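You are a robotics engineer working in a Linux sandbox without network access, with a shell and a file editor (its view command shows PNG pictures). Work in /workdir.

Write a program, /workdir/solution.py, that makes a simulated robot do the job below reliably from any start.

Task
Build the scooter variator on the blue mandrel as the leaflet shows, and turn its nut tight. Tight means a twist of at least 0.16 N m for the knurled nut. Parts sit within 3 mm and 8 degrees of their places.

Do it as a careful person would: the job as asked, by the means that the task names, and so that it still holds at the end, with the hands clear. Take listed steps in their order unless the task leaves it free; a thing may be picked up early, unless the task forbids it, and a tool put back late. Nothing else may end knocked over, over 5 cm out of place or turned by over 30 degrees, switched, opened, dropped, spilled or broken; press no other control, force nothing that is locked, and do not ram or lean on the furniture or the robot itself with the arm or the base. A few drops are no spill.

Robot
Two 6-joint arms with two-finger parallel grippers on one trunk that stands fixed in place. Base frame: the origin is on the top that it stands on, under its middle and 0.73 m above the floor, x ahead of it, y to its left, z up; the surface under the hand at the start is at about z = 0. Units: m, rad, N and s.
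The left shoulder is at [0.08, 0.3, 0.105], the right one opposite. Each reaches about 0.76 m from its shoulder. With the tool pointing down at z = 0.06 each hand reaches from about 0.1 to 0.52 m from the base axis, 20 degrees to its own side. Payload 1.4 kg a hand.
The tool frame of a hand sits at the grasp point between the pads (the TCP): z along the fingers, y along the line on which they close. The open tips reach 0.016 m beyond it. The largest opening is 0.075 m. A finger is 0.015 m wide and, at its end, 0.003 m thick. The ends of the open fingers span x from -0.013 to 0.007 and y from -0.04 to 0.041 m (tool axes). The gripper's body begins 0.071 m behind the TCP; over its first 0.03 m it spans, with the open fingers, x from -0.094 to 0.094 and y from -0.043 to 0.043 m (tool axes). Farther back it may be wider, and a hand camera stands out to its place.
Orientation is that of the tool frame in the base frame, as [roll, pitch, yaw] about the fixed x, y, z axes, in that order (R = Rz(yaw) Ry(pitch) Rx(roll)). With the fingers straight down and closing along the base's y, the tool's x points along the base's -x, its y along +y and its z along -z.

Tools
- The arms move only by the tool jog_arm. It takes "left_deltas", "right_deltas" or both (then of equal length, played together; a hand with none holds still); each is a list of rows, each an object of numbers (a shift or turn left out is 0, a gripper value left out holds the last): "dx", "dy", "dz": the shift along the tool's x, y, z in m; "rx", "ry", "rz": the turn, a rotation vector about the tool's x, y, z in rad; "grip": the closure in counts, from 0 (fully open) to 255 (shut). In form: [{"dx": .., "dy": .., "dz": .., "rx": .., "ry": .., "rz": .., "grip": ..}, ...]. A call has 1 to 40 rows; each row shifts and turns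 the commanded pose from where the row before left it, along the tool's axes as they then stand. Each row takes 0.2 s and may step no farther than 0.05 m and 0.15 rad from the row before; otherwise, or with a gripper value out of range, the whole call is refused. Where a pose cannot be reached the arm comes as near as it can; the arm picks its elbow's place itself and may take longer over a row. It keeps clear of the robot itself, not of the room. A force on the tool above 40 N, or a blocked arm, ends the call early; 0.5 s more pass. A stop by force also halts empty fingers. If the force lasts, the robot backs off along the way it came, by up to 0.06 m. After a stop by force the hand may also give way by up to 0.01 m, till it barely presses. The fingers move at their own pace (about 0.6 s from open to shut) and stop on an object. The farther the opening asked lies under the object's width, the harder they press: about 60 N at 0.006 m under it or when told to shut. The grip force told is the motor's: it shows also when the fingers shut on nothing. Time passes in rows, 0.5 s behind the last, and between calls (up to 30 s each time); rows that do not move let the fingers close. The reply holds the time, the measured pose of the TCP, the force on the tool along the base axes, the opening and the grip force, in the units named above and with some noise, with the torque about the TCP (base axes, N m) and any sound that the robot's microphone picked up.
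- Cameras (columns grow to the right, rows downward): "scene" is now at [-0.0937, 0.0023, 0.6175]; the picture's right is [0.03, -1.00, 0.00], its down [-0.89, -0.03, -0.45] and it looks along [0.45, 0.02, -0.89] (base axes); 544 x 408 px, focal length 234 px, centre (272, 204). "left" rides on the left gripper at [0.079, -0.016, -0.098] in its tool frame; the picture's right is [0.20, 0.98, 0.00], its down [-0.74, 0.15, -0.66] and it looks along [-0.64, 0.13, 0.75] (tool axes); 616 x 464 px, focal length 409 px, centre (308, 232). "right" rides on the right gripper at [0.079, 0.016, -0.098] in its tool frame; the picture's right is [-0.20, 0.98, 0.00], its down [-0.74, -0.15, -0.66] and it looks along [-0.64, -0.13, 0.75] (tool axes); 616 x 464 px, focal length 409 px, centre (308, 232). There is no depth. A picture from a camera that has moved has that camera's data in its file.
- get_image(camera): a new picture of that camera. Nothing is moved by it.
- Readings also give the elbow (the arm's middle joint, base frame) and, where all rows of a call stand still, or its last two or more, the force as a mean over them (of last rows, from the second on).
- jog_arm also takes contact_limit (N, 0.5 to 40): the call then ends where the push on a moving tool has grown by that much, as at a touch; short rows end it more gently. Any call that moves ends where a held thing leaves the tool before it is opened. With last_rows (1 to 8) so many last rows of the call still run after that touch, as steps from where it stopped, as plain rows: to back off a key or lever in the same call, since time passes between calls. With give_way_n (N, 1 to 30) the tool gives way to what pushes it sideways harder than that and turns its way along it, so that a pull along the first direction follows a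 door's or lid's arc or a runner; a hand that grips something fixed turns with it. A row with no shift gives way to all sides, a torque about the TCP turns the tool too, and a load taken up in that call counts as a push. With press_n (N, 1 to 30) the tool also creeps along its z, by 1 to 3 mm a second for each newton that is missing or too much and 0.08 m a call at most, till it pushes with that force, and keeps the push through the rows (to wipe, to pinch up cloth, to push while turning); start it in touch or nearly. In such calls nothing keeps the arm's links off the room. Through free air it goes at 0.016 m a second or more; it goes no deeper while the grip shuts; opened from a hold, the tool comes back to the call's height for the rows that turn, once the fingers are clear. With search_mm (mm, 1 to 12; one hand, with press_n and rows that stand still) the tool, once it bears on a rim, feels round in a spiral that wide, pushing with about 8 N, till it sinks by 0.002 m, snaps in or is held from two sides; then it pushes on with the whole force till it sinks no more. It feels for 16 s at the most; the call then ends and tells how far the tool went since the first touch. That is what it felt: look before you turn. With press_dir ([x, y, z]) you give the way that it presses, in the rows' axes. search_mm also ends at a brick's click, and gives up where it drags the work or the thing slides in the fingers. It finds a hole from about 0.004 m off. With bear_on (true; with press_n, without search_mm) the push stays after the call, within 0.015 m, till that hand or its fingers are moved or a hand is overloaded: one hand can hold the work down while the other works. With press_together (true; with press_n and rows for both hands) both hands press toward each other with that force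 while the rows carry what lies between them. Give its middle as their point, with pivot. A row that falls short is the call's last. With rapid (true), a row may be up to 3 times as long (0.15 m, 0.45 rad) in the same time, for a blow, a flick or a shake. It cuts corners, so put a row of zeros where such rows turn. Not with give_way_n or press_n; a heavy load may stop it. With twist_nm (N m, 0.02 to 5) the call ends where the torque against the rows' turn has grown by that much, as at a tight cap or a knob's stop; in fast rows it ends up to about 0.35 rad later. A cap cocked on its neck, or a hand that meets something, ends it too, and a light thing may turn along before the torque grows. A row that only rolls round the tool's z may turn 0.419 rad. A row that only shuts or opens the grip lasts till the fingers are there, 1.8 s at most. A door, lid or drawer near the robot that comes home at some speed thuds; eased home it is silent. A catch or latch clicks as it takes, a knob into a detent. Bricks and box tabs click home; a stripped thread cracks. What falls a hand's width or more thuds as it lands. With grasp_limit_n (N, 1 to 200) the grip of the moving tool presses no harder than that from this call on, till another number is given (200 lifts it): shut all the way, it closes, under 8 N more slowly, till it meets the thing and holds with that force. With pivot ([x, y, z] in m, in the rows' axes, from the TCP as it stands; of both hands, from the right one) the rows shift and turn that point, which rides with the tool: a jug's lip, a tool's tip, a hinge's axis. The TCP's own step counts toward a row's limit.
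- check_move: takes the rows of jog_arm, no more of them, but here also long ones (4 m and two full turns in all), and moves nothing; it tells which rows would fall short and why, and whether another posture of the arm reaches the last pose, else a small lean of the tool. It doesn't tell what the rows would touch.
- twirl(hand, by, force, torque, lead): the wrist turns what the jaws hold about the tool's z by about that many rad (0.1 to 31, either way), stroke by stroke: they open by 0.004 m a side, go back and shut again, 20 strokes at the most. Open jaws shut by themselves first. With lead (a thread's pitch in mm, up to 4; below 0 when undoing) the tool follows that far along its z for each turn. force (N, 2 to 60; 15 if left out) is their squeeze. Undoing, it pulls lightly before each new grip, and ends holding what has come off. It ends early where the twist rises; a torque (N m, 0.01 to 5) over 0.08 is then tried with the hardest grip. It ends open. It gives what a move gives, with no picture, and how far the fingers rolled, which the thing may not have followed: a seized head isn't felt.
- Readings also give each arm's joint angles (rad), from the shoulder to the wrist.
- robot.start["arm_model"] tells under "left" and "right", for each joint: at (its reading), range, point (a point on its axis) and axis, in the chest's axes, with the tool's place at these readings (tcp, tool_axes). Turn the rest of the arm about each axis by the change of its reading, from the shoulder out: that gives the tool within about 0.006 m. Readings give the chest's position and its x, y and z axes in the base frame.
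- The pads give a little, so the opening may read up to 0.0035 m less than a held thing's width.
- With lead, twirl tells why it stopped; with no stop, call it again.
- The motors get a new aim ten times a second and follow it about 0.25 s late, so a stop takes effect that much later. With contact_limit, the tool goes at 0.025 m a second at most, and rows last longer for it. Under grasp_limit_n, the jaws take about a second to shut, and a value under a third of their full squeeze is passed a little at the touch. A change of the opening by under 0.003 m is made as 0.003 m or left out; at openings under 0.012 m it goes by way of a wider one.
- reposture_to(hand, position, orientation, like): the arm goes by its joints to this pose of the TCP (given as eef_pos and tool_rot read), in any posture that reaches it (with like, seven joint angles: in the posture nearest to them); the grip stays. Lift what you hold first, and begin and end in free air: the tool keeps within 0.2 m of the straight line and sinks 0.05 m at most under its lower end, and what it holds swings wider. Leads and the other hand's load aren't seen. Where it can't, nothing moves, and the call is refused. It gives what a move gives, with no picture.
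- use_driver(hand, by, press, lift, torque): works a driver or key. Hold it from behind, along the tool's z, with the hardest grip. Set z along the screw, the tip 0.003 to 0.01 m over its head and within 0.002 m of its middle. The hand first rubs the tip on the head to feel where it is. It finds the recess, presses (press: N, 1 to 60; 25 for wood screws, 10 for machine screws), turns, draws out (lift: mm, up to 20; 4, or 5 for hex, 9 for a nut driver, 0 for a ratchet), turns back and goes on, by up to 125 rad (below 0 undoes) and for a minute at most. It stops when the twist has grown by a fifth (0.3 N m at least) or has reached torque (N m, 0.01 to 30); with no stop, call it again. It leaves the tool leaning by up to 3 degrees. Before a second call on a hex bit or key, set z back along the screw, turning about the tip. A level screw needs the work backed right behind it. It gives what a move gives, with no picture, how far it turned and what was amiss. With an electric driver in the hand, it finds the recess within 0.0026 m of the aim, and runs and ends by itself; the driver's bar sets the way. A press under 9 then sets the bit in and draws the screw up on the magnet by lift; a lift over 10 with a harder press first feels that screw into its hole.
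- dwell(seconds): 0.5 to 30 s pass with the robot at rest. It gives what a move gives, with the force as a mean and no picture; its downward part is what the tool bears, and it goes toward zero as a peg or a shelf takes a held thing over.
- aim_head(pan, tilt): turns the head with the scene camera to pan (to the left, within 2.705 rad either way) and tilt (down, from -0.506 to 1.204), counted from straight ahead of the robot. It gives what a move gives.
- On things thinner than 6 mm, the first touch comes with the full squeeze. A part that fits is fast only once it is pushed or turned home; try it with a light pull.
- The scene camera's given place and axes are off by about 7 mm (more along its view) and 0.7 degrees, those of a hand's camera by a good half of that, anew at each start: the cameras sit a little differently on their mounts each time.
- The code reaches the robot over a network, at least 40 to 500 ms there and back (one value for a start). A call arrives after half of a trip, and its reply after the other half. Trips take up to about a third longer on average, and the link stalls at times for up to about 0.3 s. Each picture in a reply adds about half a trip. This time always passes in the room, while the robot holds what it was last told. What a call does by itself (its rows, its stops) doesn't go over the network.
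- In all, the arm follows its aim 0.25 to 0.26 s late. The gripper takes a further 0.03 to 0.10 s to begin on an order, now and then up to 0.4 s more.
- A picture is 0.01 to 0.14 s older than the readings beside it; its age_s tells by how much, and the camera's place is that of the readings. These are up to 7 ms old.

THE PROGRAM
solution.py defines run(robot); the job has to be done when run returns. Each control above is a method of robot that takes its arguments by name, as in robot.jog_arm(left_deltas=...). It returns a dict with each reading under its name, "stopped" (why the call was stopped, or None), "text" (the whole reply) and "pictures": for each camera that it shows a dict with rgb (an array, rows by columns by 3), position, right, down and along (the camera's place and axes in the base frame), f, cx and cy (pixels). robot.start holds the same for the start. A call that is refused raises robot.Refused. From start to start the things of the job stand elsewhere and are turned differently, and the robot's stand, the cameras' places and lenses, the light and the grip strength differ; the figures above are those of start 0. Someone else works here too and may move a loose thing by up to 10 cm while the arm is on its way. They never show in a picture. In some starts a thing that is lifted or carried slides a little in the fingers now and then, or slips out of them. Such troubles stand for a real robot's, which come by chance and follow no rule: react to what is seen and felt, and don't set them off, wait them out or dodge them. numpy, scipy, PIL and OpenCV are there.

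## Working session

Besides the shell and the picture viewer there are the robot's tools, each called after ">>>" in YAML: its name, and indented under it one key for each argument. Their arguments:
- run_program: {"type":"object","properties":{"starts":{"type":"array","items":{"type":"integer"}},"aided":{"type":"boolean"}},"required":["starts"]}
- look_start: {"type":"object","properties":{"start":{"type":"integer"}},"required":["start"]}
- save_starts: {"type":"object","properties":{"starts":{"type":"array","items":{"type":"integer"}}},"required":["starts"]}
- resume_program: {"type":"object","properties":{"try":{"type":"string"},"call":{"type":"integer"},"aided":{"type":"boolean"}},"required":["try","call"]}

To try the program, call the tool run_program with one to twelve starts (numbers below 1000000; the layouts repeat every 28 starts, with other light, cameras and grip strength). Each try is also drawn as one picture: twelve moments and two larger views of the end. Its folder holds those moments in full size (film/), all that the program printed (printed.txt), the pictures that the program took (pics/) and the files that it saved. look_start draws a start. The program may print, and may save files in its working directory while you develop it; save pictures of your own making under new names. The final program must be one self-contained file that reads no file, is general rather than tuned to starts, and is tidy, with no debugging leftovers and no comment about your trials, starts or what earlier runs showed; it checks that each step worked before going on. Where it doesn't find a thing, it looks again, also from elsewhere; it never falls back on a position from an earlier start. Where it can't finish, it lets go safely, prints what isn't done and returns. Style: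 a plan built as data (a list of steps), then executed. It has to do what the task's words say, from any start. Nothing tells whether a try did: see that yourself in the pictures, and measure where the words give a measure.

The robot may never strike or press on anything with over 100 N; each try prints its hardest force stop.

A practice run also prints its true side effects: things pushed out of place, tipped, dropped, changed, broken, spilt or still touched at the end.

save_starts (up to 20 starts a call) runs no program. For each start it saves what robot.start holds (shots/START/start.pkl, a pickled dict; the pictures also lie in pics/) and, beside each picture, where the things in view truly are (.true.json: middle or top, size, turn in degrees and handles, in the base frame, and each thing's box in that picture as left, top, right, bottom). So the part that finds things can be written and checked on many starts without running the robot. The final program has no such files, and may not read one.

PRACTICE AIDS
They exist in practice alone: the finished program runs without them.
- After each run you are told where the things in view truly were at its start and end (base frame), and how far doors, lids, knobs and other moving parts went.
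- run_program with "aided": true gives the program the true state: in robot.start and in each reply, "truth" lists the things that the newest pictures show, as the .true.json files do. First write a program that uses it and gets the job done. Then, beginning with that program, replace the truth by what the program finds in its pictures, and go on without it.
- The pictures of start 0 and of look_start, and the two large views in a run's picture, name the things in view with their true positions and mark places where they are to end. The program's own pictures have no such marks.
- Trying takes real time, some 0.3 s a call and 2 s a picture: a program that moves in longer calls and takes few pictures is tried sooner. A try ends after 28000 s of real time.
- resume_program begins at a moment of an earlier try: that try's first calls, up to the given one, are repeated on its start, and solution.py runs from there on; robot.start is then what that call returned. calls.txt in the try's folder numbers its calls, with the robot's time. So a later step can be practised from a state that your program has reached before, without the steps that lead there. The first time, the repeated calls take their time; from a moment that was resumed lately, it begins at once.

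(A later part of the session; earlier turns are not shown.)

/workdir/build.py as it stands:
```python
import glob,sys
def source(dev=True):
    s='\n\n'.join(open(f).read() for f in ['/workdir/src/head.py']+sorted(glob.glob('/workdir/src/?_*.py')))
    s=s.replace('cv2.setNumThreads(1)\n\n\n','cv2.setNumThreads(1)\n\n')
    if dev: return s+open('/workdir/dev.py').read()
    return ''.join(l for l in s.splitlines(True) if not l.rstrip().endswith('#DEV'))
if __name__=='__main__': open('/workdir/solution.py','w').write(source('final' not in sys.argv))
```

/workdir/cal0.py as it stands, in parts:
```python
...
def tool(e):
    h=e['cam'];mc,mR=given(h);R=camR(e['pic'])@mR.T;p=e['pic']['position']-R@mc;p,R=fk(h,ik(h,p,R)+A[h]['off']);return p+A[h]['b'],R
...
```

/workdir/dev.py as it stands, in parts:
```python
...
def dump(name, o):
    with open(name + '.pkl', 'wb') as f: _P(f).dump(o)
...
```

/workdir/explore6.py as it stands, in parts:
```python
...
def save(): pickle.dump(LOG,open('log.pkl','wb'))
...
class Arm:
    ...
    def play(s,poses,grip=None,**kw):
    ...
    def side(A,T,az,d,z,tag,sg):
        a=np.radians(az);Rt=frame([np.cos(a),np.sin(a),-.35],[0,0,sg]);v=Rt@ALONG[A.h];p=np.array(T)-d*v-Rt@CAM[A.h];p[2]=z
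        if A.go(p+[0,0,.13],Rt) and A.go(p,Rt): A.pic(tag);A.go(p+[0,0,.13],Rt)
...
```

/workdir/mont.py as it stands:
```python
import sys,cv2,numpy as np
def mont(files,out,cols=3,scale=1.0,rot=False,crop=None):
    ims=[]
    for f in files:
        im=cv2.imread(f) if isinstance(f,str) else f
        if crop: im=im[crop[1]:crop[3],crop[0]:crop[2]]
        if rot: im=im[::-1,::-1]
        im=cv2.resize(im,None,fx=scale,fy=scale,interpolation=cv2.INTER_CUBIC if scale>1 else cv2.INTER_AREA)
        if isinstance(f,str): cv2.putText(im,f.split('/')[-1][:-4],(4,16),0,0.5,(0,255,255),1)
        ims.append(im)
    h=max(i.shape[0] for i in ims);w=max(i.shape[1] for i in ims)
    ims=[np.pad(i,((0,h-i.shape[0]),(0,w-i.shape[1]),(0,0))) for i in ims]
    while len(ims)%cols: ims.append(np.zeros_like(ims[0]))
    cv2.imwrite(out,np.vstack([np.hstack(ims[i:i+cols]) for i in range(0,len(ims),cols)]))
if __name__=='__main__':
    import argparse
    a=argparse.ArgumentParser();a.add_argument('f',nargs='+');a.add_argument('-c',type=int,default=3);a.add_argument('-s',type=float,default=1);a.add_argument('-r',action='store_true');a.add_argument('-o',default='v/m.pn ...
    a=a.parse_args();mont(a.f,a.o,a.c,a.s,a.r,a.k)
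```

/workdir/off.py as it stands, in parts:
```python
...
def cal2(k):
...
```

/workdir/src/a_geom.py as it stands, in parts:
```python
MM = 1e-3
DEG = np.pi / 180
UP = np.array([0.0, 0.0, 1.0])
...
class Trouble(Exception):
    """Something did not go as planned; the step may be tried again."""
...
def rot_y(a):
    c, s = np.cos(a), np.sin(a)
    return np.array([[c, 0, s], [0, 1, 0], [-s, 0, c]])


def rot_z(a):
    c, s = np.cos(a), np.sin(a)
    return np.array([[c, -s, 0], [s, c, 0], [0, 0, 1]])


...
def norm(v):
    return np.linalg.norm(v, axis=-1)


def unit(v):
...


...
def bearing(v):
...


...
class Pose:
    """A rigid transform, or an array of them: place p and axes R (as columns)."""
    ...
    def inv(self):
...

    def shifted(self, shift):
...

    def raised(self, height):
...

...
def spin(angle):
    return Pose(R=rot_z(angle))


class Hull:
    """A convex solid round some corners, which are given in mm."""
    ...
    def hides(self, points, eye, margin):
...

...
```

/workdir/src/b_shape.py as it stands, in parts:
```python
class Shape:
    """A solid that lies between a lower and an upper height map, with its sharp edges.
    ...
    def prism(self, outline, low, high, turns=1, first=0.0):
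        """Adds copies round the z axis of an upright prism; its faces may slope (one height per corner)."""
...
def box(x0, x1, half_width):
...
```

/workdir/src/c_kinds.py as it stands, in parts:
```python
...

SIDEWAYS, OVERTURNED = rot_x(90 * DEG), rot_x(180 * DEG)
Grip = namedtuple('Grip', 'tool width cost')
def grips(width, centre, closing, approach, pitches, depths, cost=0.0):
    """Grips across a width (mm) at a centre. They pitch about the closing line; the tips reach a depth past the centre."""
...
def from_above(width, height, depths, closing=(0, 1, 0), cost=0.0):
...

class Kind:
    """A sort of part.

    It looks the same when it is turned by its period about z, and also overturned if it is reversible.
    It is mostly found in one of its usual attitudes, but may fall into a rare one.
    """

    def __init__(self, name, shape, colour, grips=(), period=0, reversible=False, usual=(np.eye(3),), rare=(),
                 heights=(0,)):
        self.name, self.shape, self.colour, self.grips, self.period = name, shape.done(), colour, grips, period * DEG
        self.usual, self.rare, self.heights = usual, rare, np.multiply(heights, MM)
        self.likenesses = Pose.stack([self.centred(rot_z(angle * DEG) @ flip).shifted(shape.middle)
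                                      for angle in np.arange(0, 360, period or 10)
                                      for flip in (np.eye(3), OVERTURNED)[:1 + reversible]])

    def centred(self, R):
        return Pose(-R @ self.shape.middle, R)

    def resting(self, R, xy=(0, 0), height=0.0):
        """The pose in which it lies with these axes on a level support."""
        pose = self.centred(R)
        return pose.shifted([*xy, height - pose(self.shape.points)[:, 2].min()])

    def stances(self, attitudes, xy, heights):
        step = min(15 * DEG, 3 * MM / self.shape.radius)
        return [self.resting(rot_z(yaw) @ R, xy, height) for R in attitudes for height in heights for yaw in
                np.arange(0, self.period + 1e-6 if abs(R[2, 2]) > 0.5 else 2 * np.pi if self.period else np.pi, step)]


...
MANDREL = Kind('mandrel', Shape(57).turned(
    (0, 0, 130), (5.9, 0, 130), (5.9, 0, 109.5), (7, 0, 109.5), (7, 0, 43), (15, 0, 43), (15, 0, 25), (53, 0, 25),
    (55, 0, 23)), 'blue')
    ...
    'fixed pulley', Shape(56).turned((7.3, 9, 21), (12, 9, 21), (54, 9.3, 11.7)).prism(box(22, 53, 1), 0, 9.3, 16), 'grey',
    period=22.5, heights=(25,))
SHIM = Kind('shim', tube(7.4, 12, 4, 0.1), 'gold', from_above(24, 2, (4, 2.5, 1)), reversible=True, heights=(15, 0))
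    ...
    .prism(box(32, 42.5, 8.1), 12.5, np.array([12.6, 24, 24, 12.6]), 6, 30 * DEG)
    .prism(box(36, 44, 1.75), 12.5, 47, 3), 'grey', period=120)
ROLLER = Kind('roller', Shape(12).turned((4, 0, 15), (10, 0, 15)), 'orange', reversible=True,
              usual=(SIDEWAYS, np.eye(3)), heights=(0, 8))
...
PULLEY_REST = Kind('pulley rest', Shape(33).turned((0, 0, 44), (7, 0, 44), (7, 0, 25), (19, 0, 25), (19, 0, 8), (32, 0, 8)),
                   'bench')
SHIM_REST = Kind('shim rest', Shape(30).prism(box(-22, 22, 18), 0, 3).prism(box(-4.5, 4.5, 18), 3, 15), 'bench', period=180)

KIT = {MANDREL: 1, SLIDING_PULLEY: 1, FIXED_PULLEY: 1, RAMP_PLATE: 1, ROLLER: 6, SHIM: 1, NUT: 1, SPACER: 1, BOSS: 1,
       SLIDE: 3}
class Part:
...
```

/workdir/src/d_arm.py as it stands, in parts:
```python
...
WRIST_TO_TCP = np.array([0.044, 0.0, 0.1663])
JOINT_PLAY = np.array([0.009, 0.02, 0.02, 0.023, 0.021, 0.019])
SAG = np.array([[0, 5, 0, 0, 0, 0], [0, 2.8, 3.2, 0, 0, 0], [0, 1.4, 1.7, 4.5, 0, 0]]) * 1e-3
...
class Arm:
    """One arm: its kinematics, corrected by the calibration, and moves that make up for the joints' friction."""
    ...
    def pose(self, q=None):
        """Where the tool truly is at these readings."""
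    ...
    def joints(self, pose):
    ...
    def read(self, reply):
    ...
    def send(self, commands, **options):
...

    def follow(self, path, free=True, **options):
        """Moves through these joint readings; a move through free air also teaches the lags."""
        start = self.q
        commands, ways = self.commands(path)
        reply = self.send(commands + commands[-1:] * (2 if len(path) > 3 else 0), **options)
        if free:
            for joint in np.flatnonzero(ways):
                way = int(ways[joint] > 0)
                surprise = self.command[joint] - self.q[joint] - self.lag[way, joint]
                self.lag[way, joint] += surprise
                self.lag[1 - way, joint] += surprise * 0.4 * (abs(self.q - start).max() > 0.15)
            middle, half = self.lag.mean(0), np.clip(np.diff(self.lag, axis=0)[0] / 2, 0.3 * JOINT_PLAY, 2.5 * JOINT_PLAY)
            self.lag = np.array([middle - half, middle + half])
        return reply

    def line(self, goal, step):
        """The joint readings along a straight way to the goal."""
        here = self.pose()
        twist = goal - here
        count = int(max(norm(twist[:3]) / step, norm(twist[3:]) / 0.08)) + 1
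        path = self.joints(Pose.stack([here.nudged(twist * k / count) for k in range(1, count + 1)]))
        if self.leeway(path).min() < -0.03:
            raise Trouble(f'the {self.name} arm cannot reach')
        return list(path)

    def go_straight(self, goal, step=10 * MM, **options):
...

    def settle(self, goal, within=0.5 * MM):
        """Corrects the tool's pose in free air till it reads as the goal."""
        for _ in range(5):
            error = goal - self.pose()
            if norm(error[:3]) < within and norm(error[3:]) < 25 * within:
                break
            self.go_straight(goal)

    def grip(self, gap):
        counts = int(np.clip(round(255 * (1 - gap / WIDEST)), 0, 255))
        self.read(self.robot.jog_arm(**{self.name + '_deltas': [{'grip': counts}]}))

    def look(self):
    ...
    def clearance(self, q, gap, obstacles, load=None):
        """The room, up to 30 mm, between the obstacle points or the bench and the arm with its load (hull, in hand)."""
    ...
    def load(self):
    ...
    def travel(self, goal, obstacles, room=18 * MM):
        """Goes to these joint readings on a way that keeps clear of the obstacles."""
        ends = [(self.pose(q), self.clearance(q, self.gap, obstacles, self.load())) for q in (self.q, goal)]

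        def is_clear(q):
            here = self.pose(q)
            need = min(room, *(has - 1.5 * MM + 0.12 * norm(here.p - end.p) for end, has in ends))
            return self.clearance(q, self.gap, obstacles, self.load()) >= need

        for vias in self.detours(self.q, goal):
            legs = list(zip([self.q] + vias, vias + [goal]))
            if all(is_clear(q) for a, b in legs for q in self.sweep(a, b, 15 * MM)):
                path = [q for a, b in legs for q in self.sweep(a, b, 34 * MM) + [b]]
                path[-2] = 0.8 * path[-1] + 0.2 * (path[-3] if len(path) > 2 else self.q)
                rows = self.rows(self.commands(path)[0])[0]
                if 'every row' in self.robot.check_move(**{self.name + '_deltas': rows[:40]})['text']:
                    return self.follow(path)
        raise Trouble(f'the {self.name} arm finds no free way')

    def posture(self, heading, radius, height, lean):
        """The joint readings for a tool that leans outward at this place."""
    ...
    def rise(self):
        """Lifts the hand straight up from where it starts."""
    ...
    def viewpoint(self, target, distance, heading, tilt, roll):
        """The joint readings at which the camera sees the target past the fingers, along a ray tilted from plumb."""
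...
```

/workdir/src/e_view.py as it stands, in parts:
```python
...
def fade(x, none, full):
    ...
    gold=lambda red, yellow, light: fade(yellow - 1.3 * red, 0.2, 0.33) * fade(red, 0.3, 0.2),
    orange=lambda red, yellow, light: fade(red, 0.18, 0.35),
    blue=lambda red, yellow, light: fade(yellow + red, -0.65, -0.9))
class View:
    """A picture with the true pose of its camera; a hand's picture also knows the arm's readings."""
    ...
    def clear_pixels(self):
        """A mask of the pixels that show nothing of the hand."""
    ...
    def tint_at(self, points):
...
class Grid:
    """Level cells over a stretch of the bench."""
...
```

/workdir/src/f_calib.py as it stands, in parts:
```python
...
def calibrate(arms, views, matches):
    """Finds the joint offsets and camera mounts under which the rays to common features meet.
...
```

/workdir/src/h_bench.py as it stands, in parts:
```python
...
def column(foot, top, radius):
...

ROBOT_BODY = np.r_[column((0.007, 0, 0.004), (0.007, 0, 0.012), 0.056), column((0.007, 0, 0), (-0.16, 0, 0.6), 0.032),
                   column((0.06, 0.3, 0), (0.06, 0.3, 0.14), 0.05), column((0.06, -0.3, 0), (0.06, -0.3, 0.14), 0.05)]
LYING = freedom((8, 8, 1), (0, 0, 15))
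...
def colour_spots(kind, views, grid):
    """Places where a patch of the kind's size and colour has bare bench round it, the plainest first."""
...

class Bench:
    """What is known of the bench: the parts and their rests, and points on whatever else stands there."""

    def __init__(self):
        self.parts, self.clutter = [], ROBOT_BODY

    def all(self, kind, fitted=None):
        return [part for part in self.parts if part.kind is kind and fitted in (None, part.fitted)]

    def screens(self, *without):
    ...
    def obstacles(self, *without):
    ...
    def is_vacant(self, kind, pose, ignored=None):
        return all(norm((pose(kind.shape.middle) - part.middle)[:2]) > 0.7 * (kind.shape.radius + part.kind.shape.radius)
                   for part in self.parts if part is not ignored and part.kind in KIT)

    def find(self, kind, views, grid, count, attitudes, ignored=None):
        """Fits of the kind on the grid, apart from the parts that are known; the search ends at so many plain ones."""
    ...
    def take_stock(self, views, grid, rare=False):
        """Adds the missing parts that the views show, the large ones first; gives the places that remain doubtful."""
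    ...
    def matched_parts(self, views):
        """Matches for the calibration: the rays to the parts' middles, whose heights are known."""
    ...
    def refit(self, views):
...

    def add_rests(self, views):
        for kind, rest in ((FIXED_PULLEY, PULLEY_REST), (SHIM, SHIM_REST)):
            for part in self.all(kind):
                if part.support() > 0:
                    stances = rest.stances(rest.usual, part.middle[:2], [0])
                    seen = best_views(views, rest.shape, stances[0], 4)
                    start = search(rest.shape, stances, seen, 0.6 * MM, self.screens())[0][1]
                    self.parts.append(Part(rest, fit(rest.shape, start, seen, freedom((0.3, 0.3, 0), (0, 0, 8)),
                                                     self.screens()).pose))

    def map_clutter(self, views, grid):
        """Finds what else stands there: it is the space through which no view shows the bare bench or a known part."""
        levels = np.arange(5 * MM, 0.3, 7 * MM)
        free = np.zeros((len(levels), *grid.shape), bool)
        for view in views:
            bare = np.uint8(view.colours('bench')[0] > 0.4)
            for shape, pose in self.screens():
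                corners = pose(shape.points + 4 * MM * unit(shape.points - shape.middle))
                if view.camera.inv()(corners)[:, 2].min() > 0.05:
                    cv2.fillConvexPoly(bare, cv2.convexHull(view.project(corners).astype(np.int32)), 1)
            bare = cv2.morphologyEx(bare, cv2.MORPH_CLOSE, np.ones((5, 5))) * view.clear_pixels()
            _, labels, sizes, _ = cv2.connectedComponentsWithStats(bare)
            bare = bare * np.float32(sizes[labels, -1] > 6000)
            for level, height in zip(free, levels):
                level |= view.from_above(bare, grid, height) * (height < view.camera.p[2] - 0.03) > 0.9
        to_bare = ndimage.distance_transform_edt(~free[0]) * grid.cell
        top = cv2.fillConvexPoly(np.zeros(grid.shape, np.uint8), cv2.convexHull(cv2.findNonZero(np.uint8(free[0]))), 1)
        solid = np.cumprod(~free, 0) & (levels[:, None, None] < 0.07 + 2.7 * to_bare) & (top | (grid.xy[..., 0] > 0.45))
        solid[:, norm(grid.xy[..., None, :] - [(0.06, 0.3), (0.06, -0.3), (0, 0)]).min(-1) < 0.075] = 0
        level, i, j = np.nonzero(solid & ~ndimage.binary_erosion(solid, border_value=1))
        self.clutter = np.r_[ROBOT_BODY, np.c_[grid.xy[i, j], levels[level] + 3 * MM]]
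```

View /workdir/v/m.png

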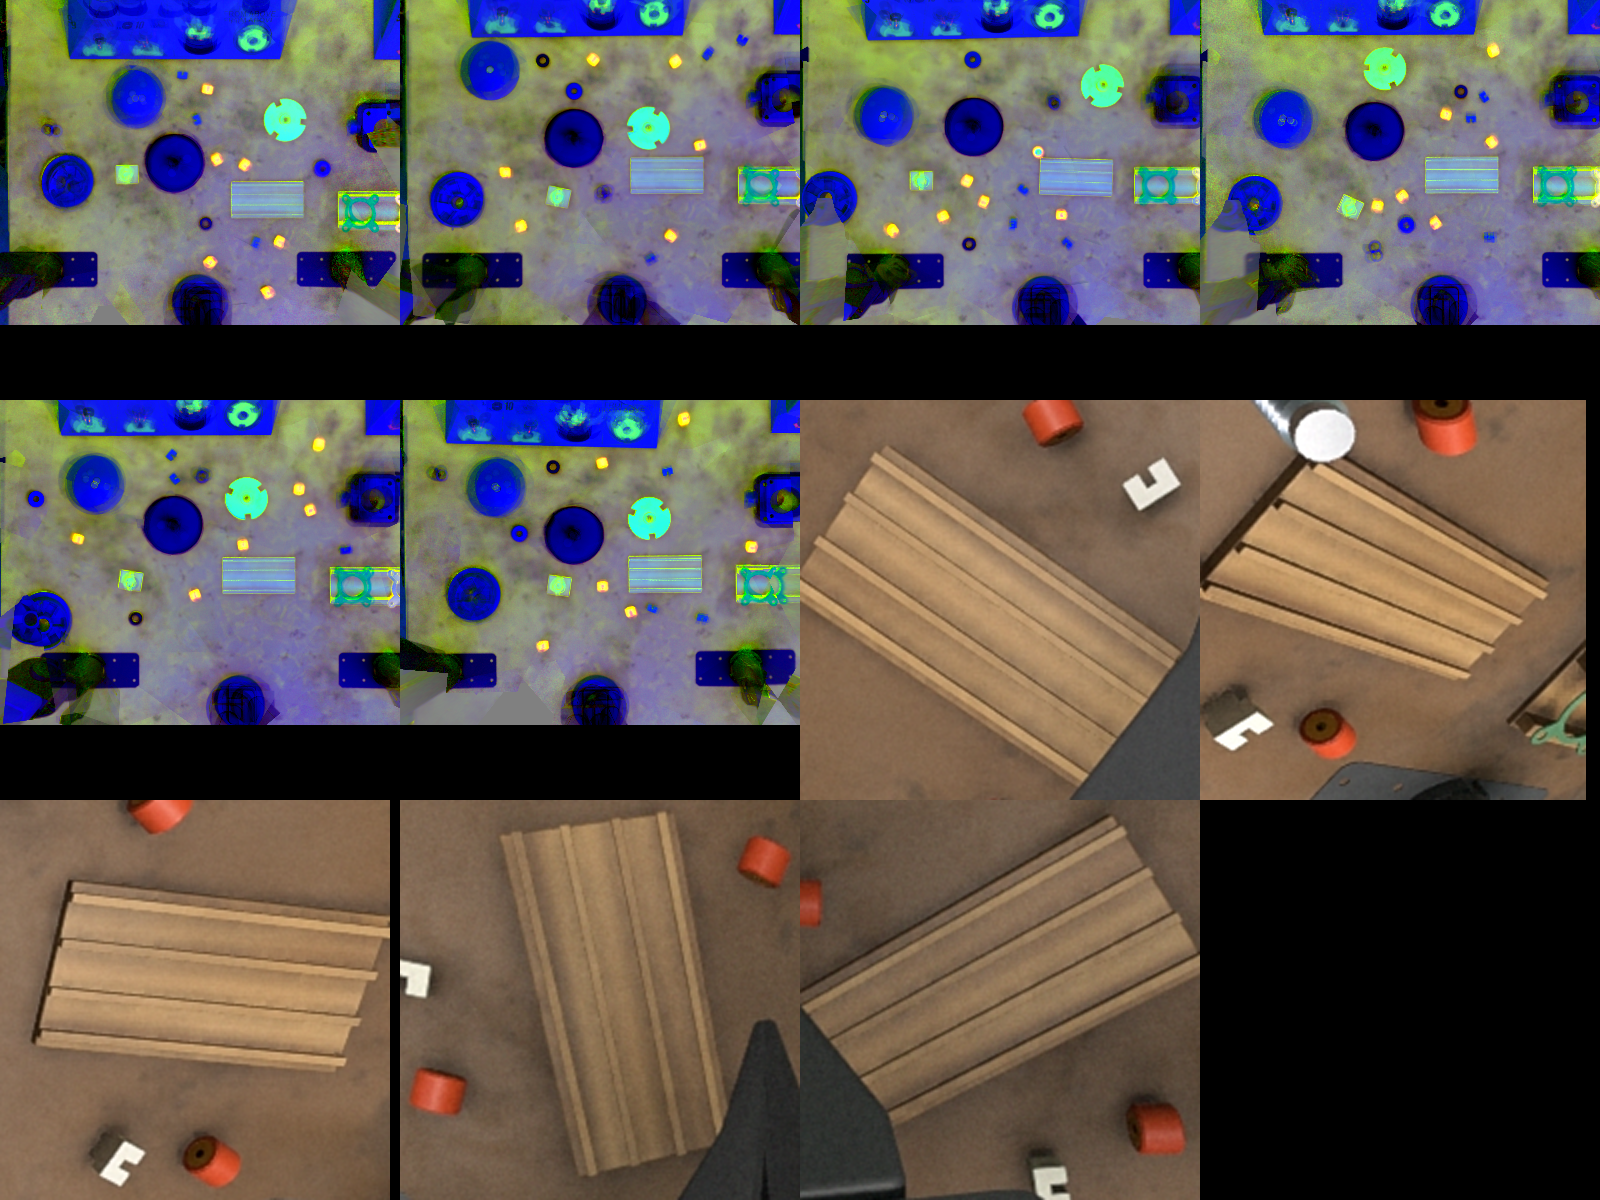

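```bash
cd /workdir; cp src/z_tmp.py z_survey.py; cat > src/z_tmp.py <<'E'
def run(robot):
    arm = Arm(robot, 'right')
    arm.rise()
    out = []
    for g, (hd, r, z, lean) in enumerate(((.5, .3, .2, .5), (.2, .4, .22, .8))):
        goal = arm.pose(arm.posture(hd, r, z, lean))
        q = arm.joints(goal)
        arm.go_straight(goal, .02)
        down = q - arm.joints(goal.raised(.01))
        ways = np.where(abs(down) > 1e-3, np.sign(down), 1)
        for v, (back, rows, still) in enumerate(((.012, 1, 2), (.03, 1, 2), (.03, 4, 2), (.06, 2, 3))):
            for k in range(6):
                qq = q + np.random.default_rng(k).normal(0, .003, 6)
                a, b = qq - ways * (back + JOINT_PLAY), qq + ways * JOINT_PLAY
                a2 = qq - ways * (back - JOINT_PLAY)
                arm.send([a, a] + list(np.linspace(a2, b, rows + 1)[1:]) + [b] * still)
                e0 = (b - arm.q) * ways
                arm.read(robot.dwell(seconds=.5))
                out.append([g, v, k, *e0, *((b - arm.q) * ways), *ways])
    np.save('land.npy', out)
E
python build.py
```

```text
(no output)
```

>>> run_program:
  starts: [2,11,39]

```text
start 2: the program ran to its end; ended at 146 s after 99 calls; force stops 0; side effects: none; picture: runs/010_start2/film.png
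truly, at the start (base frame, m): blue mandrel middle [0.325, 0.345, 0.065], turned -90.0 degrees; finned fixed pulley middle [0.422, 0.502, 0.036], turned -90.0 degrees; sliding pulley middle [0.129, 0.553, 0.024], turned 116.0 degrees; orange roller middle [0.315, 0.246, 0.01], turned 178.0 degrees; orange roller middle [0.176, 0.202, 0.01], turned 170.0 degrees; orange roller middle [0.41, 0.407, 0.01], turned 93.0 degrees; orange roller middle [0.149, 0.246, 0.01], turned 169.0 degrees; orange roller middle [0.444, 0.339, 0.01], turned 51.0 degrees; orange roller middle [0.532, 0.04, 0.01], turned -15.0 degrees; gold ramp plate middle [0.456, 0.237, 0.009], turned 82.0 degrees; white slide middle [0.172, 0.168, 0.009], turned -68.0 degrees; white slide middle [0.378, 0.143, 0.009], turned -144.0 degrees; dark spacer middle [0.351, 0.206, 0.005], turned -153.0 degrees; knurled nut middle [0.369, 0.076, 0.007], turned 66.0 degrees; silver cylinder head middle [0.425, -0.465, 0.017], turned -90.0 degrees; dome nut middle [0.225, -0.262, 0.013], turned -90.0 degrees
truly, at the end (base frame, m): blue mandrel middle [0.325, 0.345, 0.065], turned -90.0 degrees; finned fixed pulley middle [0.422, 0.502, 0.036], turned -90.0 degrees; sliding pulley middle [0.129, 0.553, 0.024], turned 116.0 degrees; orange roller middle [0.315, 0.246, 0.01], turned 178.0 degrees; orange roller middle [0.176, 0.202, 0.01], turned 170.0 degrees; orange roller middle [0.41, 0.407, 0.01], turned 93.0 degrees; orange roller middle [0.149, 0.246, 0.01], turned 169.0 degrees; orange roller middle [0.444, 0.339, 0.01], turned 51.0 degrees; orange roller middle [0.532, 0.04, 0.01], turned -15.0 degrees; gold ramp plate middle [0.456, 0.237, 0.009], turned 82.0 degrees; white slide middle [0.172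, 0.168, 0.009], turned -68.0 degrees; white slide middle [0.378, 0.143, 0.009], turned -144.0 degrees; dark spacer middle [0.351, 0.206, 0.005], turned -153.0 degrees; knurled nut middle [0.369, 0.076, 0.007], turned 66.0 degrees; engine leaflet middle [0.629, -0.265, 0.133], turned -90.0 degrees; variator leaflet middle [0.628, 0.279, 0.133], turned -91.0 degrees

start 11: the program ran to its end; ended at 150 s after 99 calls; force stops 0; side effects: none; picture: runs/010_start11/film.png
truly, at the start (base frame, m): blue mandrel middle [0.325, 0.447, 0.065], turned -88.0 degrees; finned fixed pulley middle [0.407, 0.653, 0.036], turned -61.0 degrees; brass shim middle [0.196, 0.428, 0.017], turned -81.0 degrees; steel boss middle [0.142, 0.529, 0.017], turned 84.0 degrees; sliding pulley middle [0.164, 0.659, 0.024], turned -54.0 degrees; orange roller middle [0.312, 0.159, 0.008], turned 75.0 degrees; orange roller middle [0.428, 0.212, 0.01], turned 166.0 degrees; orange roller middle [0.24, 0.336, 0.01], turned 58.0 degrees; orange roller middle [0.463, 0.271, 0.01], turned 63.0 degrees; gold ramp plate middle [0.357, 0.297, 0.009], turned -107.0 degrees; white slide middle [0.397, 0.152, 0.009], turned -12.0 degrees; dark spacer middle [0.148, 0.196, 0.005], turned -167.0 degrees; knurled nut middle [0.441, 0.545, 0.007], turned 96.0 degrees; silver cylinder head middle [0.425, -0.365, 0.017], turned -90.0 degrees; black reed valve middle [0.315, -0.39, 0.028], turned -90.0 degrees; reed valve rest middle [0.315, -0.39, 0.015], turned -90.0 degrees
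truly, at the end (base frame, m): blue mandrel middle [0.325, 0.447, 0.065], turned -88.0 degrees; finned fixed pulley middle [0.407, 0.653, 0.036], turned -61.0 degrees; brass shim middle [0.196, 0.428, 0.017], turned -81.0 degrees; steel boss middle [0.142, 0.529, 0.017], turned 84.0 degrees; sliding pulley middle [0.164, 0.659, 0.024], turned -54.0 degrees; orange roller middle [0.312, 0.159, 0.008], turned 75.0 degrees; orange roller middle [0.428, 0.212, 0.01], turned 166.0 degrees; orange roller middle [0.24, 0.336, 0.01], turned 58.0 degrees; orange roller middle [0.463, 0.271, 0.01], turned 63.0 degrees; gold ramp plate middle [0.357, 0.297, 0.009], turned -107.0 degrees; white slide middle [0.397, 0.152, 0.009], turned -12.0 degrees; dark spacer middle [0.148, 0.196, 0.005], turned -167.0 degrees; knurled nut middle [0.441, 0.545, 0.007], turned 96.0 degrees; shim rest middle [0.196, 0.428, 0.008], turned -81.0 degrees; engine leaflet middle [0.629, -0.165, 0.133], turned -90.0 degrees; pulley rest middle [0.407, 0.653, 0.022], turned -61.0 degrees

start 39: the simulator could not run this start; take another
```

```bash
cd /workdir; python - <<'E'
import numpy as np
np.set_printoptions(precision=1,suppress=True,linewidth=200)
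for k in (2,11):
    D=np.load(f'runs/010_start{k}/land.npy')
    for g in (0,1):
        print(k,'ways',D[D[:,0]==g][0,15:])
        for v in range(4):
            d=D[(D[:,0]==g)&(D[:,1]==v)][1:];print(' ',v,'lag',d[:,9:15].mean(0)*1e3,'sd',d[:,9:15].std(0)*1e3,'creep',(d[:,3:9]-d[:,9:15]).mean(0)*1e3)
E
cat runs/010_start39/printed.txt 2>/dev/null | head; ls runs
```

```text
2 ways [ 1. -1.  1. -1.  1.  1.]
  0 lag [ 6.4 18.2 15.9 21.6 18.4 11.4] sd [1.5 2.1 2.  1.1 1.4 1. ] creep [0.5 1.1 1.7 1.5 0.1 0.1]
  1 lag [ 4.4 15.7 15.3 20.8 15.5  8.5] sd [0.8 2.9 2.8 2.5 1.3 0.7] creep [0.5 0.1 0.9 0.9 1.6 1.8]
  2 lag [ 5.8 18.3 15.9 21.6 15.7 11.6] sd [2.2 2.2 2.5 2.5 1.8 1.9] creep [0.1 0.3 0.5 0.2 0.1 0.1]
  3 lag [ 5.3 16.2 18.4 25.2 15.6  9.8] sd [1.9 1.5 1.6 1.7 1.9 1.3] creep [0.3 0.2 0.6 0.4 0.5 0.6]
2 ways [ 1. -1.  1. -1.  1.  1.]
  0 lag [ 7.4 20.9 13.5 20.5 18.  13.1] sd [1.5 2.8 4.6 3.1 3.  1.9] creep [ 0.2 -0.2 -0.2 -0.4  0.3  0.3]
  1 lag [ 5.4 18.6 13.7 22.4 17.7 13.1] sd [2.1 1.5 3.  2.5 3.6 2.8] creep [-0.   0.1  0.4  0.2  0.7  0.7]
  2 lag [ 3.9 24.5 19.7 28.  11.6 11.7] sd [0.9 2.  2.3 2.6 0.5 1.1] creep [0.2 0.4 0.4 0.1 0.1 0.1]
  3 lag [ 4.4 20.3 19.6 25.4 16.4  9.8] sd [1.3 1.3 2.2 2.8 2.7 0.8] creep [0.  0.3 0.8 0.7 0.  0. ]
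11 ways [ 1. -1.  1. -1.  1.  1.]
  0 lag [ 8.2 21.3 17.8 21.6 20.4 15.6] sd [2.5 1.2 2.5 1.6 2.6 2.2] creep [0.2 1.4 2.8 1.6 0.3 0.5]
  1 lag [ 8.3 17.6 15.7 20.3 22.  15.6] sd [1.3 2.3 2.1 1.4 1.3 1.8] creep [ 0.1 -0.1  0.4  1.2  0.5  1. ]
  2 lag [ 8.9 18.4 16.7 22.5 19.9 17.4] sd [2.1 3.8 4.1 2.7 3.1 3.1] creep [0.1 0.5 0.5 0.4 0.1 0.1]
  3 lag [ 9.9 12.7 14.4 20.8 22.7 17.7] sd [1.6 3.  1.3 1.9 0.9 1.9] creep [0.5 0.1 0.3 0.2 0.7 0.5]
11 ways [ 1. -1.  1. -1.  1.  1.]
  0 lag [ 8.6 22.1 11.9 18.3 21.7 16. ] sd [1.3 3.3 3.8 3.  1.7 0.5] creep [ 0.1  1.5  1.3  0.6 -0.1  0.5]
  1 lag [ 7.9 19.3 16.3 23.7 20.6 15.9] sd [1.9 2.  2.5 3.3 3.2 2.8] creep [0.2 0.1 0.2 0.1 0.3 0.1]
  2 lag [10.  21.5 15.2 21.8 21.7 14.4] sd [1.6 1.2 2.1 3.2 2.5 1.9] creep [0.3 0.2 0.5 0.3 0.2 0.2]
  3 lag [ 8.4 22.2 22.1 28.4 23.1 16. ] sd [1.9 3.5 4.8 3.6 2.1 2.1] creep [ 0.2 -0.4 -0.7 -1.1  0.1  0.1]
003_start0
004_start0
005_start0
006_start0
007_start0
007_start1
007_start2
007_start3
008_start0
008_start11
008_start13
008_start15
008_start17
008_start2
008_start22
008_start23
008_start27
008_start5
008_start8
008_start9
009_start15
010_start11
010_start2
```

```bash
cd /workdir; rm src/z_tmp.py; python - <<'E'
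s=open('/workdir/src/d_arm.py').read()
s=s.replace("JOINT_PLAY = np.array([0.009, 0.02, 0.02, 0.023, 0.021, 0.019])","JOINT_PLAY = np.array([0.007, 0.017, 0.018, 0.021, 0.019, 0.014])")
a=s.index('    def follow(');b=s.index('    def line(')
s=s[:a]+'''    def follow(self, path, learn=0.0, rest=2, **options):
        """Moves through these joint readings; a short move through free air may teach the lags."""
        commands, ways = self.commands(path)
        reply = self.send(commands + commands[-1:] * rest, **options)
        rising = (ways > 0).astype(int)
        surprise = learn * abs(ways) * np.clip(self.command - self.q - self.lag[rising, range(6)], -0.015, 0.015)
        self.lag += np.where([ways < 0, ways > 0], surprise, 0.5 * surprise)
        return reply

'''+s[b:]
a=s.index('    def settle(');b=s.index('    def grip(')
s=s[:a]+'''    def settle(self, goal, within=(1.2 * MM, 1.2 * MM), point=(0, 0, 0), tries=6):
        """Lands the joints that are off, again and again, till a point of the tool reads as at the goal.

        The joints stick and slip, so each backs off and comes anew, the way that it goes on a descent.
        The tolerances are those along the arm and across it.
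        """
        q = self.joints(goal)
        if self.leeway(q) < -0.03:
            raise Trouble(f'the {self.name} arm cannot reach')
        descent = np.nan_to_num(q - self.joints(goal.raised(6 * MM)))
        ways = np.where(abs(descent) > 1e-3, np.sign(descent), 1)
        for attempt in range(tries):
            error = (goal(point) - self.pose()(point)) @ rot_z(-self.side * q[0])
            askew = abs(q - self.q) > 0.012
            along, across = abs(error[0]) > within[0] or abs(error[2]) > 1.5 * MM, abs(error[1]) > within[1]
            off = askew | np.array([across, along, along, along, across, across])
            if not off.any():
                break
            back = np.where(off, q - ways * np.maximum(abs(descent), 0.01), self.q)
            self.follow([back, back, np.where(off, q, self.q)], 0.7 if attempt == 0 else 0.35)

'''+s[b:]
s=s.replace('''                    return self.follow(path)''','''                    return self.follow(path, rest=3)''')
s=s.replace('''        self.read(self.robot.jog_arm(**{self.name + '_deltas': [{'grip': counts}]}))''','''        self.read(self.robot.jog_arm(**{self.name + '_deltas': [{'grip': counts}]}, **options))''').replace("def grip(self, gap):","def grip(self, gap, **options):")
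open('/workdir/src/d_arm.py','w').write(s)

s=open('/workdir/src/e_view.py').read()
s=s.replace("    orange=lambda","    wood=lambda red, yellow, light: fade(abs(red - 0.25 * yellow), 0.11, 0.06) * fade(light + 2 * yellow, 0.2, 0.45),\n    orange=lambda")
open('/workdir/src/e_view.py','w').write(s)

s=open('/workdir/src/c_kinds.py').read()
s=s.replace('''3, 15), 'bench', period=180)''','''3, 15), 'wood', period=180)
RACK = Kind('rack', Shape(82).prism(box(-72, 72, 36), 0, 8).prism(np.add(box(-72, 72, 2), (0, 10)), 8, 10, 2)
            .prism(np.add(box(-72, 72, 2), (0, 30)), 8, 10, 2), 'wood', period=180)''').replace("                   'bench')","                   'wood')")
s=s.replace('''    period=22.5, heights=(25,))''','''    [grip for angle in (0, 12, -12, 24, -24) for side in (1, -1) for grip in rim_grips(angle, side)],
    period=22.5, heights=(25,))''')
s=s.replace('''class Kind:''','''def rim_grips(angle, side):
    """Grips on a pulley's rim from the side, askew by an angle, with one pad under two fins."""
    tools = [spin(11.25 * DEG) @ Pose([0.046, 0, 0.007], rot_z(angle * DEG) @ rot_y(-(90 - pitch) * DEG) @ np.diag([1, -1, -1])
                                      @ rot_z(side * 90 * DEG)) @ Pose([0.003, 0, -0.0075]) for pitch in (11, 15, 20)]
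    return [Grip(tool, 0.015, 0.005 * abs(angle) + 0.4 * k) for k, tool in enumerate(tools)]


class Kind:''',1)
s=s.replace("rot_y(-(90 - pitch) * DEG) @ np.diag([1, -1, -1])","rot_y(-(90 + pitch) * DEG)")
s=s.replace('''    .prism(box(36, 44, 1.75), 12.5, 47, 3), 'grey', period=120)''','''    .prism(box(36, 44, 1.75), 12.5, 47, 3), 'grey',
    [grip for angle in range(0, 120, 10) for grip in from_above(34, 28, (3,), rot_z(angle * DEG)[:, 1])], period=120)''')
s=s.replace("""SIDEWAYS, OVERTURNED =""","""SHAFT_TOP = 0.13
SIDEWAYS, OVERTURNED =""")
open('/workdir/src/c_kinds.py','w').write(s)

s=open('/workdir/src/h_bench.py').read()
s=s.replace('''        return all(norm((pose(kind.shape.middle) - part.middle)[:2]) > 0.7 * (kind.shape.radius + part.kind.shape.radius)
                   for part in self.parts if part is not ignored and part.kind in KIT)''','''        return all(norm((pose(kind.shape.middle) - part.middle)[:2]) > 0.7 * (kind.shape.radius + part.kind.shape.radius)
                   for part in self.parts if part is not ignored and part.kind in KIT and kind in KIT)''')
s=s.replace('''    def add_rests(self, views):
''','''    def add_rests(self, views, grid):
        racks = [found for found in self.find(RACK, views, grid, 1, RACK.usual) if found.score > 0.3]
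        self.parts += [Part(RACK, found.pose) for found in racks[-1:]]
''')
s=s.replace('''        free = np.zeros((len(levels), *grid.shape), bool)
''','''        free, ground = np.zeros((len(levels), *grid.shape), bool), np.zeros(grid.shape, np.uint8)
''')
s=s.replace('''            for shape, pose in self.screens():
                corners = pose(shape.points + 4''','''            ground |= view.from_above(cv2.erode(bare, np.ones((15, 15))) * view.clear_pixels(), grid, 0.0) > 0
            for shape, pose in self.screens():
                corners = pose(shape.points + 4''')
a=s.index('        top = cv2.fillConvexPoly');b=s.index('        level, i, j')
s=s[:a]+'''        ground = cv2.erode(cv2.fillConvexPoly(ground, cv2.convexHull(cv2.findNonZero(ground)), 1), np.ones((7, 7)))
        solid = np.cumprod(~free, 0) & (levels[:, None, None] < 0.07 + 2.7 * to_bare)
        solid &= (ground | (grid.xy[..., 0] > 0.48)) & (grid.xy[..., 0] > 0.11)
'''+s[b:]
s=s.replace('''class Bench:''','''class Group:
    """Several shapes that are fitted as one."""

    def __init__(self, members):
        self.members = members
        self.hull = Hull(*(pose(shape.hull.corners) / MM for shape, pose in members))
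        self.radius, self.height = norm(self.hull.corners[:, :2]).max(), self.hull.corners[:, 2].max()
        self.middle = 0.8 * self.height * UP

    def outline(self, eye):
        edges = []
        for shape, pose in self.members:
            points, tangents = shape.outline(pose.inv()(eye))
            seen = np.ones(len(points), bool)
            for other, place in self.members:
                if place is not pose:
                    seen[seen] = ~other.hides(place.inv()(pose(points[seen])), place.inv()(eye))
            edges.append((pose(points[seen]), tangents[seen] @ pose.R.T))
        return map(np.concatenate, zip(*edges))


class Bench:''')
s=s.replace("column((0.06, 0.3, 0), (0.06, 0.3, 0.14), 0.05), column((0.06, -0.3, 0), (0.06, -0.3, 0.14), 0.05)]",
"""*(column((0.06, y, 0), (0.06, y, 0.14), 0.05) for y in (0.3, -0.3)),
                   *(column((0.06, y - 0.07, 0.004), (0.06, y + 0.07, 0.004), 0.04) for y in (0.3, -0.3))]""").replace("""ROBOT_BODY = np.r_[column""","""ROBOT_BODY = np.concatenate([column""").replace("for y in (0.3, -0.3))]","for y in (0.3, -0.3))])")
open('/workdir/src/h_bench.py','w').write(s)
E
cat > src/i_survey.py <<'E'
# ---------------------------------------------------------------- the survey

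def unknown_bench(middle):
    """Obstacle points that cover whatever may stand on the bench, for moves before it has been seen."""
    x, y = np.mgrid[-0.1:0.8:0.025, -0.9:0.9:0.025].reshape(2, -1)
    return np.r_[ROBOT_BODY, np.c_[x, y, np.maximum(np.interp(x, (0.45, 0.55), (0.15, 0.3)),
                                                    np.interp(middle - y, (0.38, 0.46), (0.15, 0.24)))]]


def bench_tint(views, middle):
    x, y = np.mgrid[0.12:0.42:0.005, -0.25:0.25:0.005].reshape(2, -1)
    return np.median(np.concatenate([view.tint_at(np.c_[x, y + middle, 0 * x]) for view in views]), 0)


def steep_view(arm, target, roll, obstacles):
    """The steepest safe view of a place on the bench, with the camera rolled to about this side."""
    options = sorted(itertools.product(range(0, 46, 9), range(-135, 181, 45), range(-150, 151, 20), (0.35, 0.42, 0.3)),
                     key=lambda option: option[0] + 0.1 * abs(option[2] - roll) + 200 * abs(option[3] - 0.35))
    for tilt, heading, turn, height in options:
        q = arm.viewpoint(target, height / np.cos(tilt * DEG), heading * DEG, tilt * DEG, turn * DEG)
        if arm.leeway(q) > 0.03 and arm.clearance(q, 0.0, obstacles) > 20 * MM:
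            return q
    return None


def survey_stops(arm, middle, obstacles):
    """Steep views of the arm's share of the bench, and slanted ones that bring every joint into play."""
    targets = [np.array([x, y, 0]) for x in (0.08, 0.24, 0.39, 0.53) for y in middle + np.linspace(-0.33, 0.3, 5)]
    targets = [p for p in targets if 0.12 < norm(p - arm.base) < 0.6 and p[1] * arm.side > -0.16]
    stops = [steep_view(arm, p, 100 * (-1) ** k, obstacles) for k, p in enumerate(targets)]
    if targets:
        heading = bearing(np.mean(targets, 0) - arm.base)
        for radius, lean, swing, tip, roll in ((0.2, 15, 0, 0, 0), (0.3, 30, -20, -25, 10), (0.3, 30, 20, 25, -10),
                                               (0.33, 55, -15, 10, 75), (0.33, 55, 15, -10, -75), (0.2, 20, 0, 30, 50)):
            q = arm.posture(heading, radius, 0.23, lean * DEG) + np.array([swing, 0, 0, 0, tip, roll]) * DEG
            if arm.leeway(q) > 0.03 and arm.clearance(q, 0.0, obstacles) > 20 * MM:
                stops.append(q)
    return [q for q in stops if q is not None]


def tour(arm, stops, obstacles):
    """Pictures from those of the stops that the arm gets to."""
    views = []
    while stops:
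        try:
            arm.travel(stops.pop(int(np.argmin([abs(q - arm.q).max() for q in stops]))), obstacles)
            views.append(arm.look())
        except Trouble as trouble:
            print(f'A view is left out: {trouble}.')
    return views


def mandrel_side(pictures):
    """The y of the bluest round patch that the head's pictures show on the bench; None if there is none."""
    views = [View(picture) for picture in pictures]
    for view in views:
        view.bench_tint = bench_tint(views, 0.05)
    spots = colour_spots(MANDREL, views, Grid((0.12, -0.5), (0.4, 1.15), 4 * MM))
    return spots[0][1] if len(spots) else None
E
cat > src/j_plan.py <<'E'
# ---------------------------------------------------------------- choosing grips

Hold = namedtuple('Hold', 'cost tool spare')
Plan = namedtuple('Plan', 'cost grip pick place')
Goal = namedtuple('Goal', 'poses lift')
OPENING, LET_GO = 12 * MM, 7 * MM


def entry(tool, kind):
    """The shift from a grip to where the open fingers are clear of the part."""
    level = -unit(tool.R[..., 2] * [1, 1, 0]) * 28 * MM
    return np.where(abs(tool.R[..., 2:, 1]) > 0.7, level, (min(kind.shape.height, 20 * MM) + 12 * MM) * UP)


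def strain(arm, tools, shifts):
    """How awkward these tool poses, and the same shifted, are for the arm; infinite where it cannot take them."""
    joints = [arm.joints(tools.shifted(shift)) for shift in shifts]
    leeway = np.min([arm.leeway(q) for q in joints], 0)
    cost = 0.4 * fade(leeway, 0.25, 0.0) + 0.04 * abs(joints[0][..., 5]) + 0.1 * abs(joints[0][..., 4] - np.pi / 2)
    return np.where(leeway > 0.0, cost + 0.5 * fade(joints[0][..., 2], 0.9, 0.4), np.inf)


def best_hold(costs, tools, judge, limit):
    """The cheapest of the tool poses, once the judge has added its cost (and any spare height) to each."""
    best = Hold(limit, None, 0.0)
    for k in np.argsort(costs):
        if costs[k] >= best.cost:
            break
        cost, spare = judge(tools[k])
        if costs[k] + cost < best.cost:
            best = Hold(costs[k] + cost, tools[k], spare)
    return best


def crowding(room):
    return 0.5 * fade(room, 4 * MM, 0.8 * MM) if room > 0.8 * MM else np.inf


def nearby(obstacles, poses):
    return obstacles[norm(obstacles[:, :2] - poses.p[:, :2].mean(0)) < 0.33]


def plan_place(arm, grip, goal, obstacles, limit=np.inf):
    """How to put the part, held with this grip, at one of the goal's poses; it may be let go a little above."""
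    def judge(tool):
        for spare in np.array([0, 1.5, 3, 5, 8, 12, 17, 23]) * MM:
            if spare <= goal.lift / 3:
                room = arm.clearance(arm.joints(tool.raised(spare)), grip.width + LET_GO, obstacles)
                if room > 0.8 * MM:
                    above = (arm.clearance(arm.joints(tool.raised(goal.lift * share)), grip.width + LET_GO, obstacles)
                             for share in (0.35, 0.7, 1))
                    return crowding(min(room, *above)) + spare / 0.02, spare
        return np.inf, 0.0

    tools = goal.poses @ grip.tool
    return best_hold(strain(arm, tools, (0, goal.lift * UP)), tools, judge, limit)


def plan_move(arm, kind, pose, goal, obstacles, limit=3.0):
    """The best way for this arm to take a part from its pose to the goal; None if there is none."""
    def picks(grip):
        tools = pose @ kind.likenesses @ grip.tool
        return strain(arm, tools, (0, entry(tools, kind), 35 * MM * UP)), tools

    def judge(tool):
        q, outside = arm.joints(tool), arm.joints(tool.shifted(entry(tool, kind)))
        room = arm.clearance(q, grip.width + OPENING, around_pick)
        if room > 0.8 * MM and arm.clearance(q, grip.width + 5 * MM, around_pick) > 0:
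            return crowding(min(room, arm.clearance(outside, grip.width + OPENING, around_pick) - 2 * MM)), 0.0
        return np.inf, 0.0

    around_pick, around_place = nearby(np.r_[obstacles, pose(kind.shape.skin)], pose @ kind.likenesses), nearby(obstacles, goal.poses)
    places = [strain(arm, goal.poses @ grip.tool, (0, goal.lift * UP)).min() for grip in kind.grips]
    least = [grip.cost + picks(grip)[0].min() + place for grip, place in zip(kind.grips, places)]
    best = Plan(limit, None, None, None)
    for k in np.argsort(least):
        if least[k] >= best.cost - 0.05:
            break
        grip = kind.grips[k]
        pick = best_hold(*picks(grip), judge, best.cost - grip.cost - places[k])
        place = pick.tool and plan_place(arm, grip, goal, around_place, best.cost - grip.cost - pick.cost)
        if place and place.tool:
            best = Plan(grip.cost + pick.cost + place.cost, grip, pick, place)
    return best if best.grip else None
E
cat > t10.py <<'E'
exec(open('off.py').read())
note=lambda *a:0
import os;os.makedirs('cache',exist_ok=True)
for k in map(int,sys.argv[1:]):
    arms,views,m=cal2(k);scene=views[-1];views=views[:-1];B=Bench();grid=Grid((-.05,m[1]-.45),(.72,.85),.002)
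    M=np.load(f'runs/008_start{k}/m.npy');M=np.c_[M,np.nan*M[:,0]];calibrate(arms,views,M);B.take_stock(views,grid)
    calibrate(arms,views,np.r_[M,B.matched_parts(views)]);B.refit(views);B.take_stock(views,grid);t0=time.time();B.add_rests(views,grid);t1=time.time()
    B.map_clutter(views,Grid((-.1,m[1]-.55),(.8,1.05),.006))
    for a in arms: a.bench_tint=next((v.bench_tint for v in views if v.arm is a),None)
    dump(f'cache/{k}',(arms,B))
    st=pickle.load(open(f'shots/{k}/start.pkl','rb'))['pictures']['scene'];p2=dict(st,rgb=scene.rgb)
    print(k,round(t1-t0),[(p.pose.p*1e3-[0,m[1]*1e3,0],round(p.pose.yaw/DEG)) for p in B.all(RACK)],len(B.clutter),[round((mandrel_side(x) or 9)-m[1],3) for x in ([st],[p2],[st,p2])],flush=True)
E
timeout 500 python t10.py 0 2 5 8 9 11 > a.txt 2>&1 & timeout 500 python t10.py 13 15 17 22 23 27 > b.txt 2>&1; wait; cat a.txt b.txt
```

```text
Traceback (most recent call last):
  File "/workdir/t10.py", line 1, in <module>
    exec(open('off.py').read())
    ~~~~^^^^^^^^^^^^^^^^^^^^^^^
  File "<string>", line 2, in <module>
  File "<string>", line 1353, in <module>
NameError: name 'run' is not defined
Traceback (most recent call last):
  File "/workdir/t10.py", line 1, in <module>
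    exec(open('off.py').read())
    ~~~~^^^^^^^^^^^^^^^^^^^^^^^
  File "<string>", line 2, in <module>
  File "<string>", line 1353, in <module>
NameError: name 'run' is not defined
```

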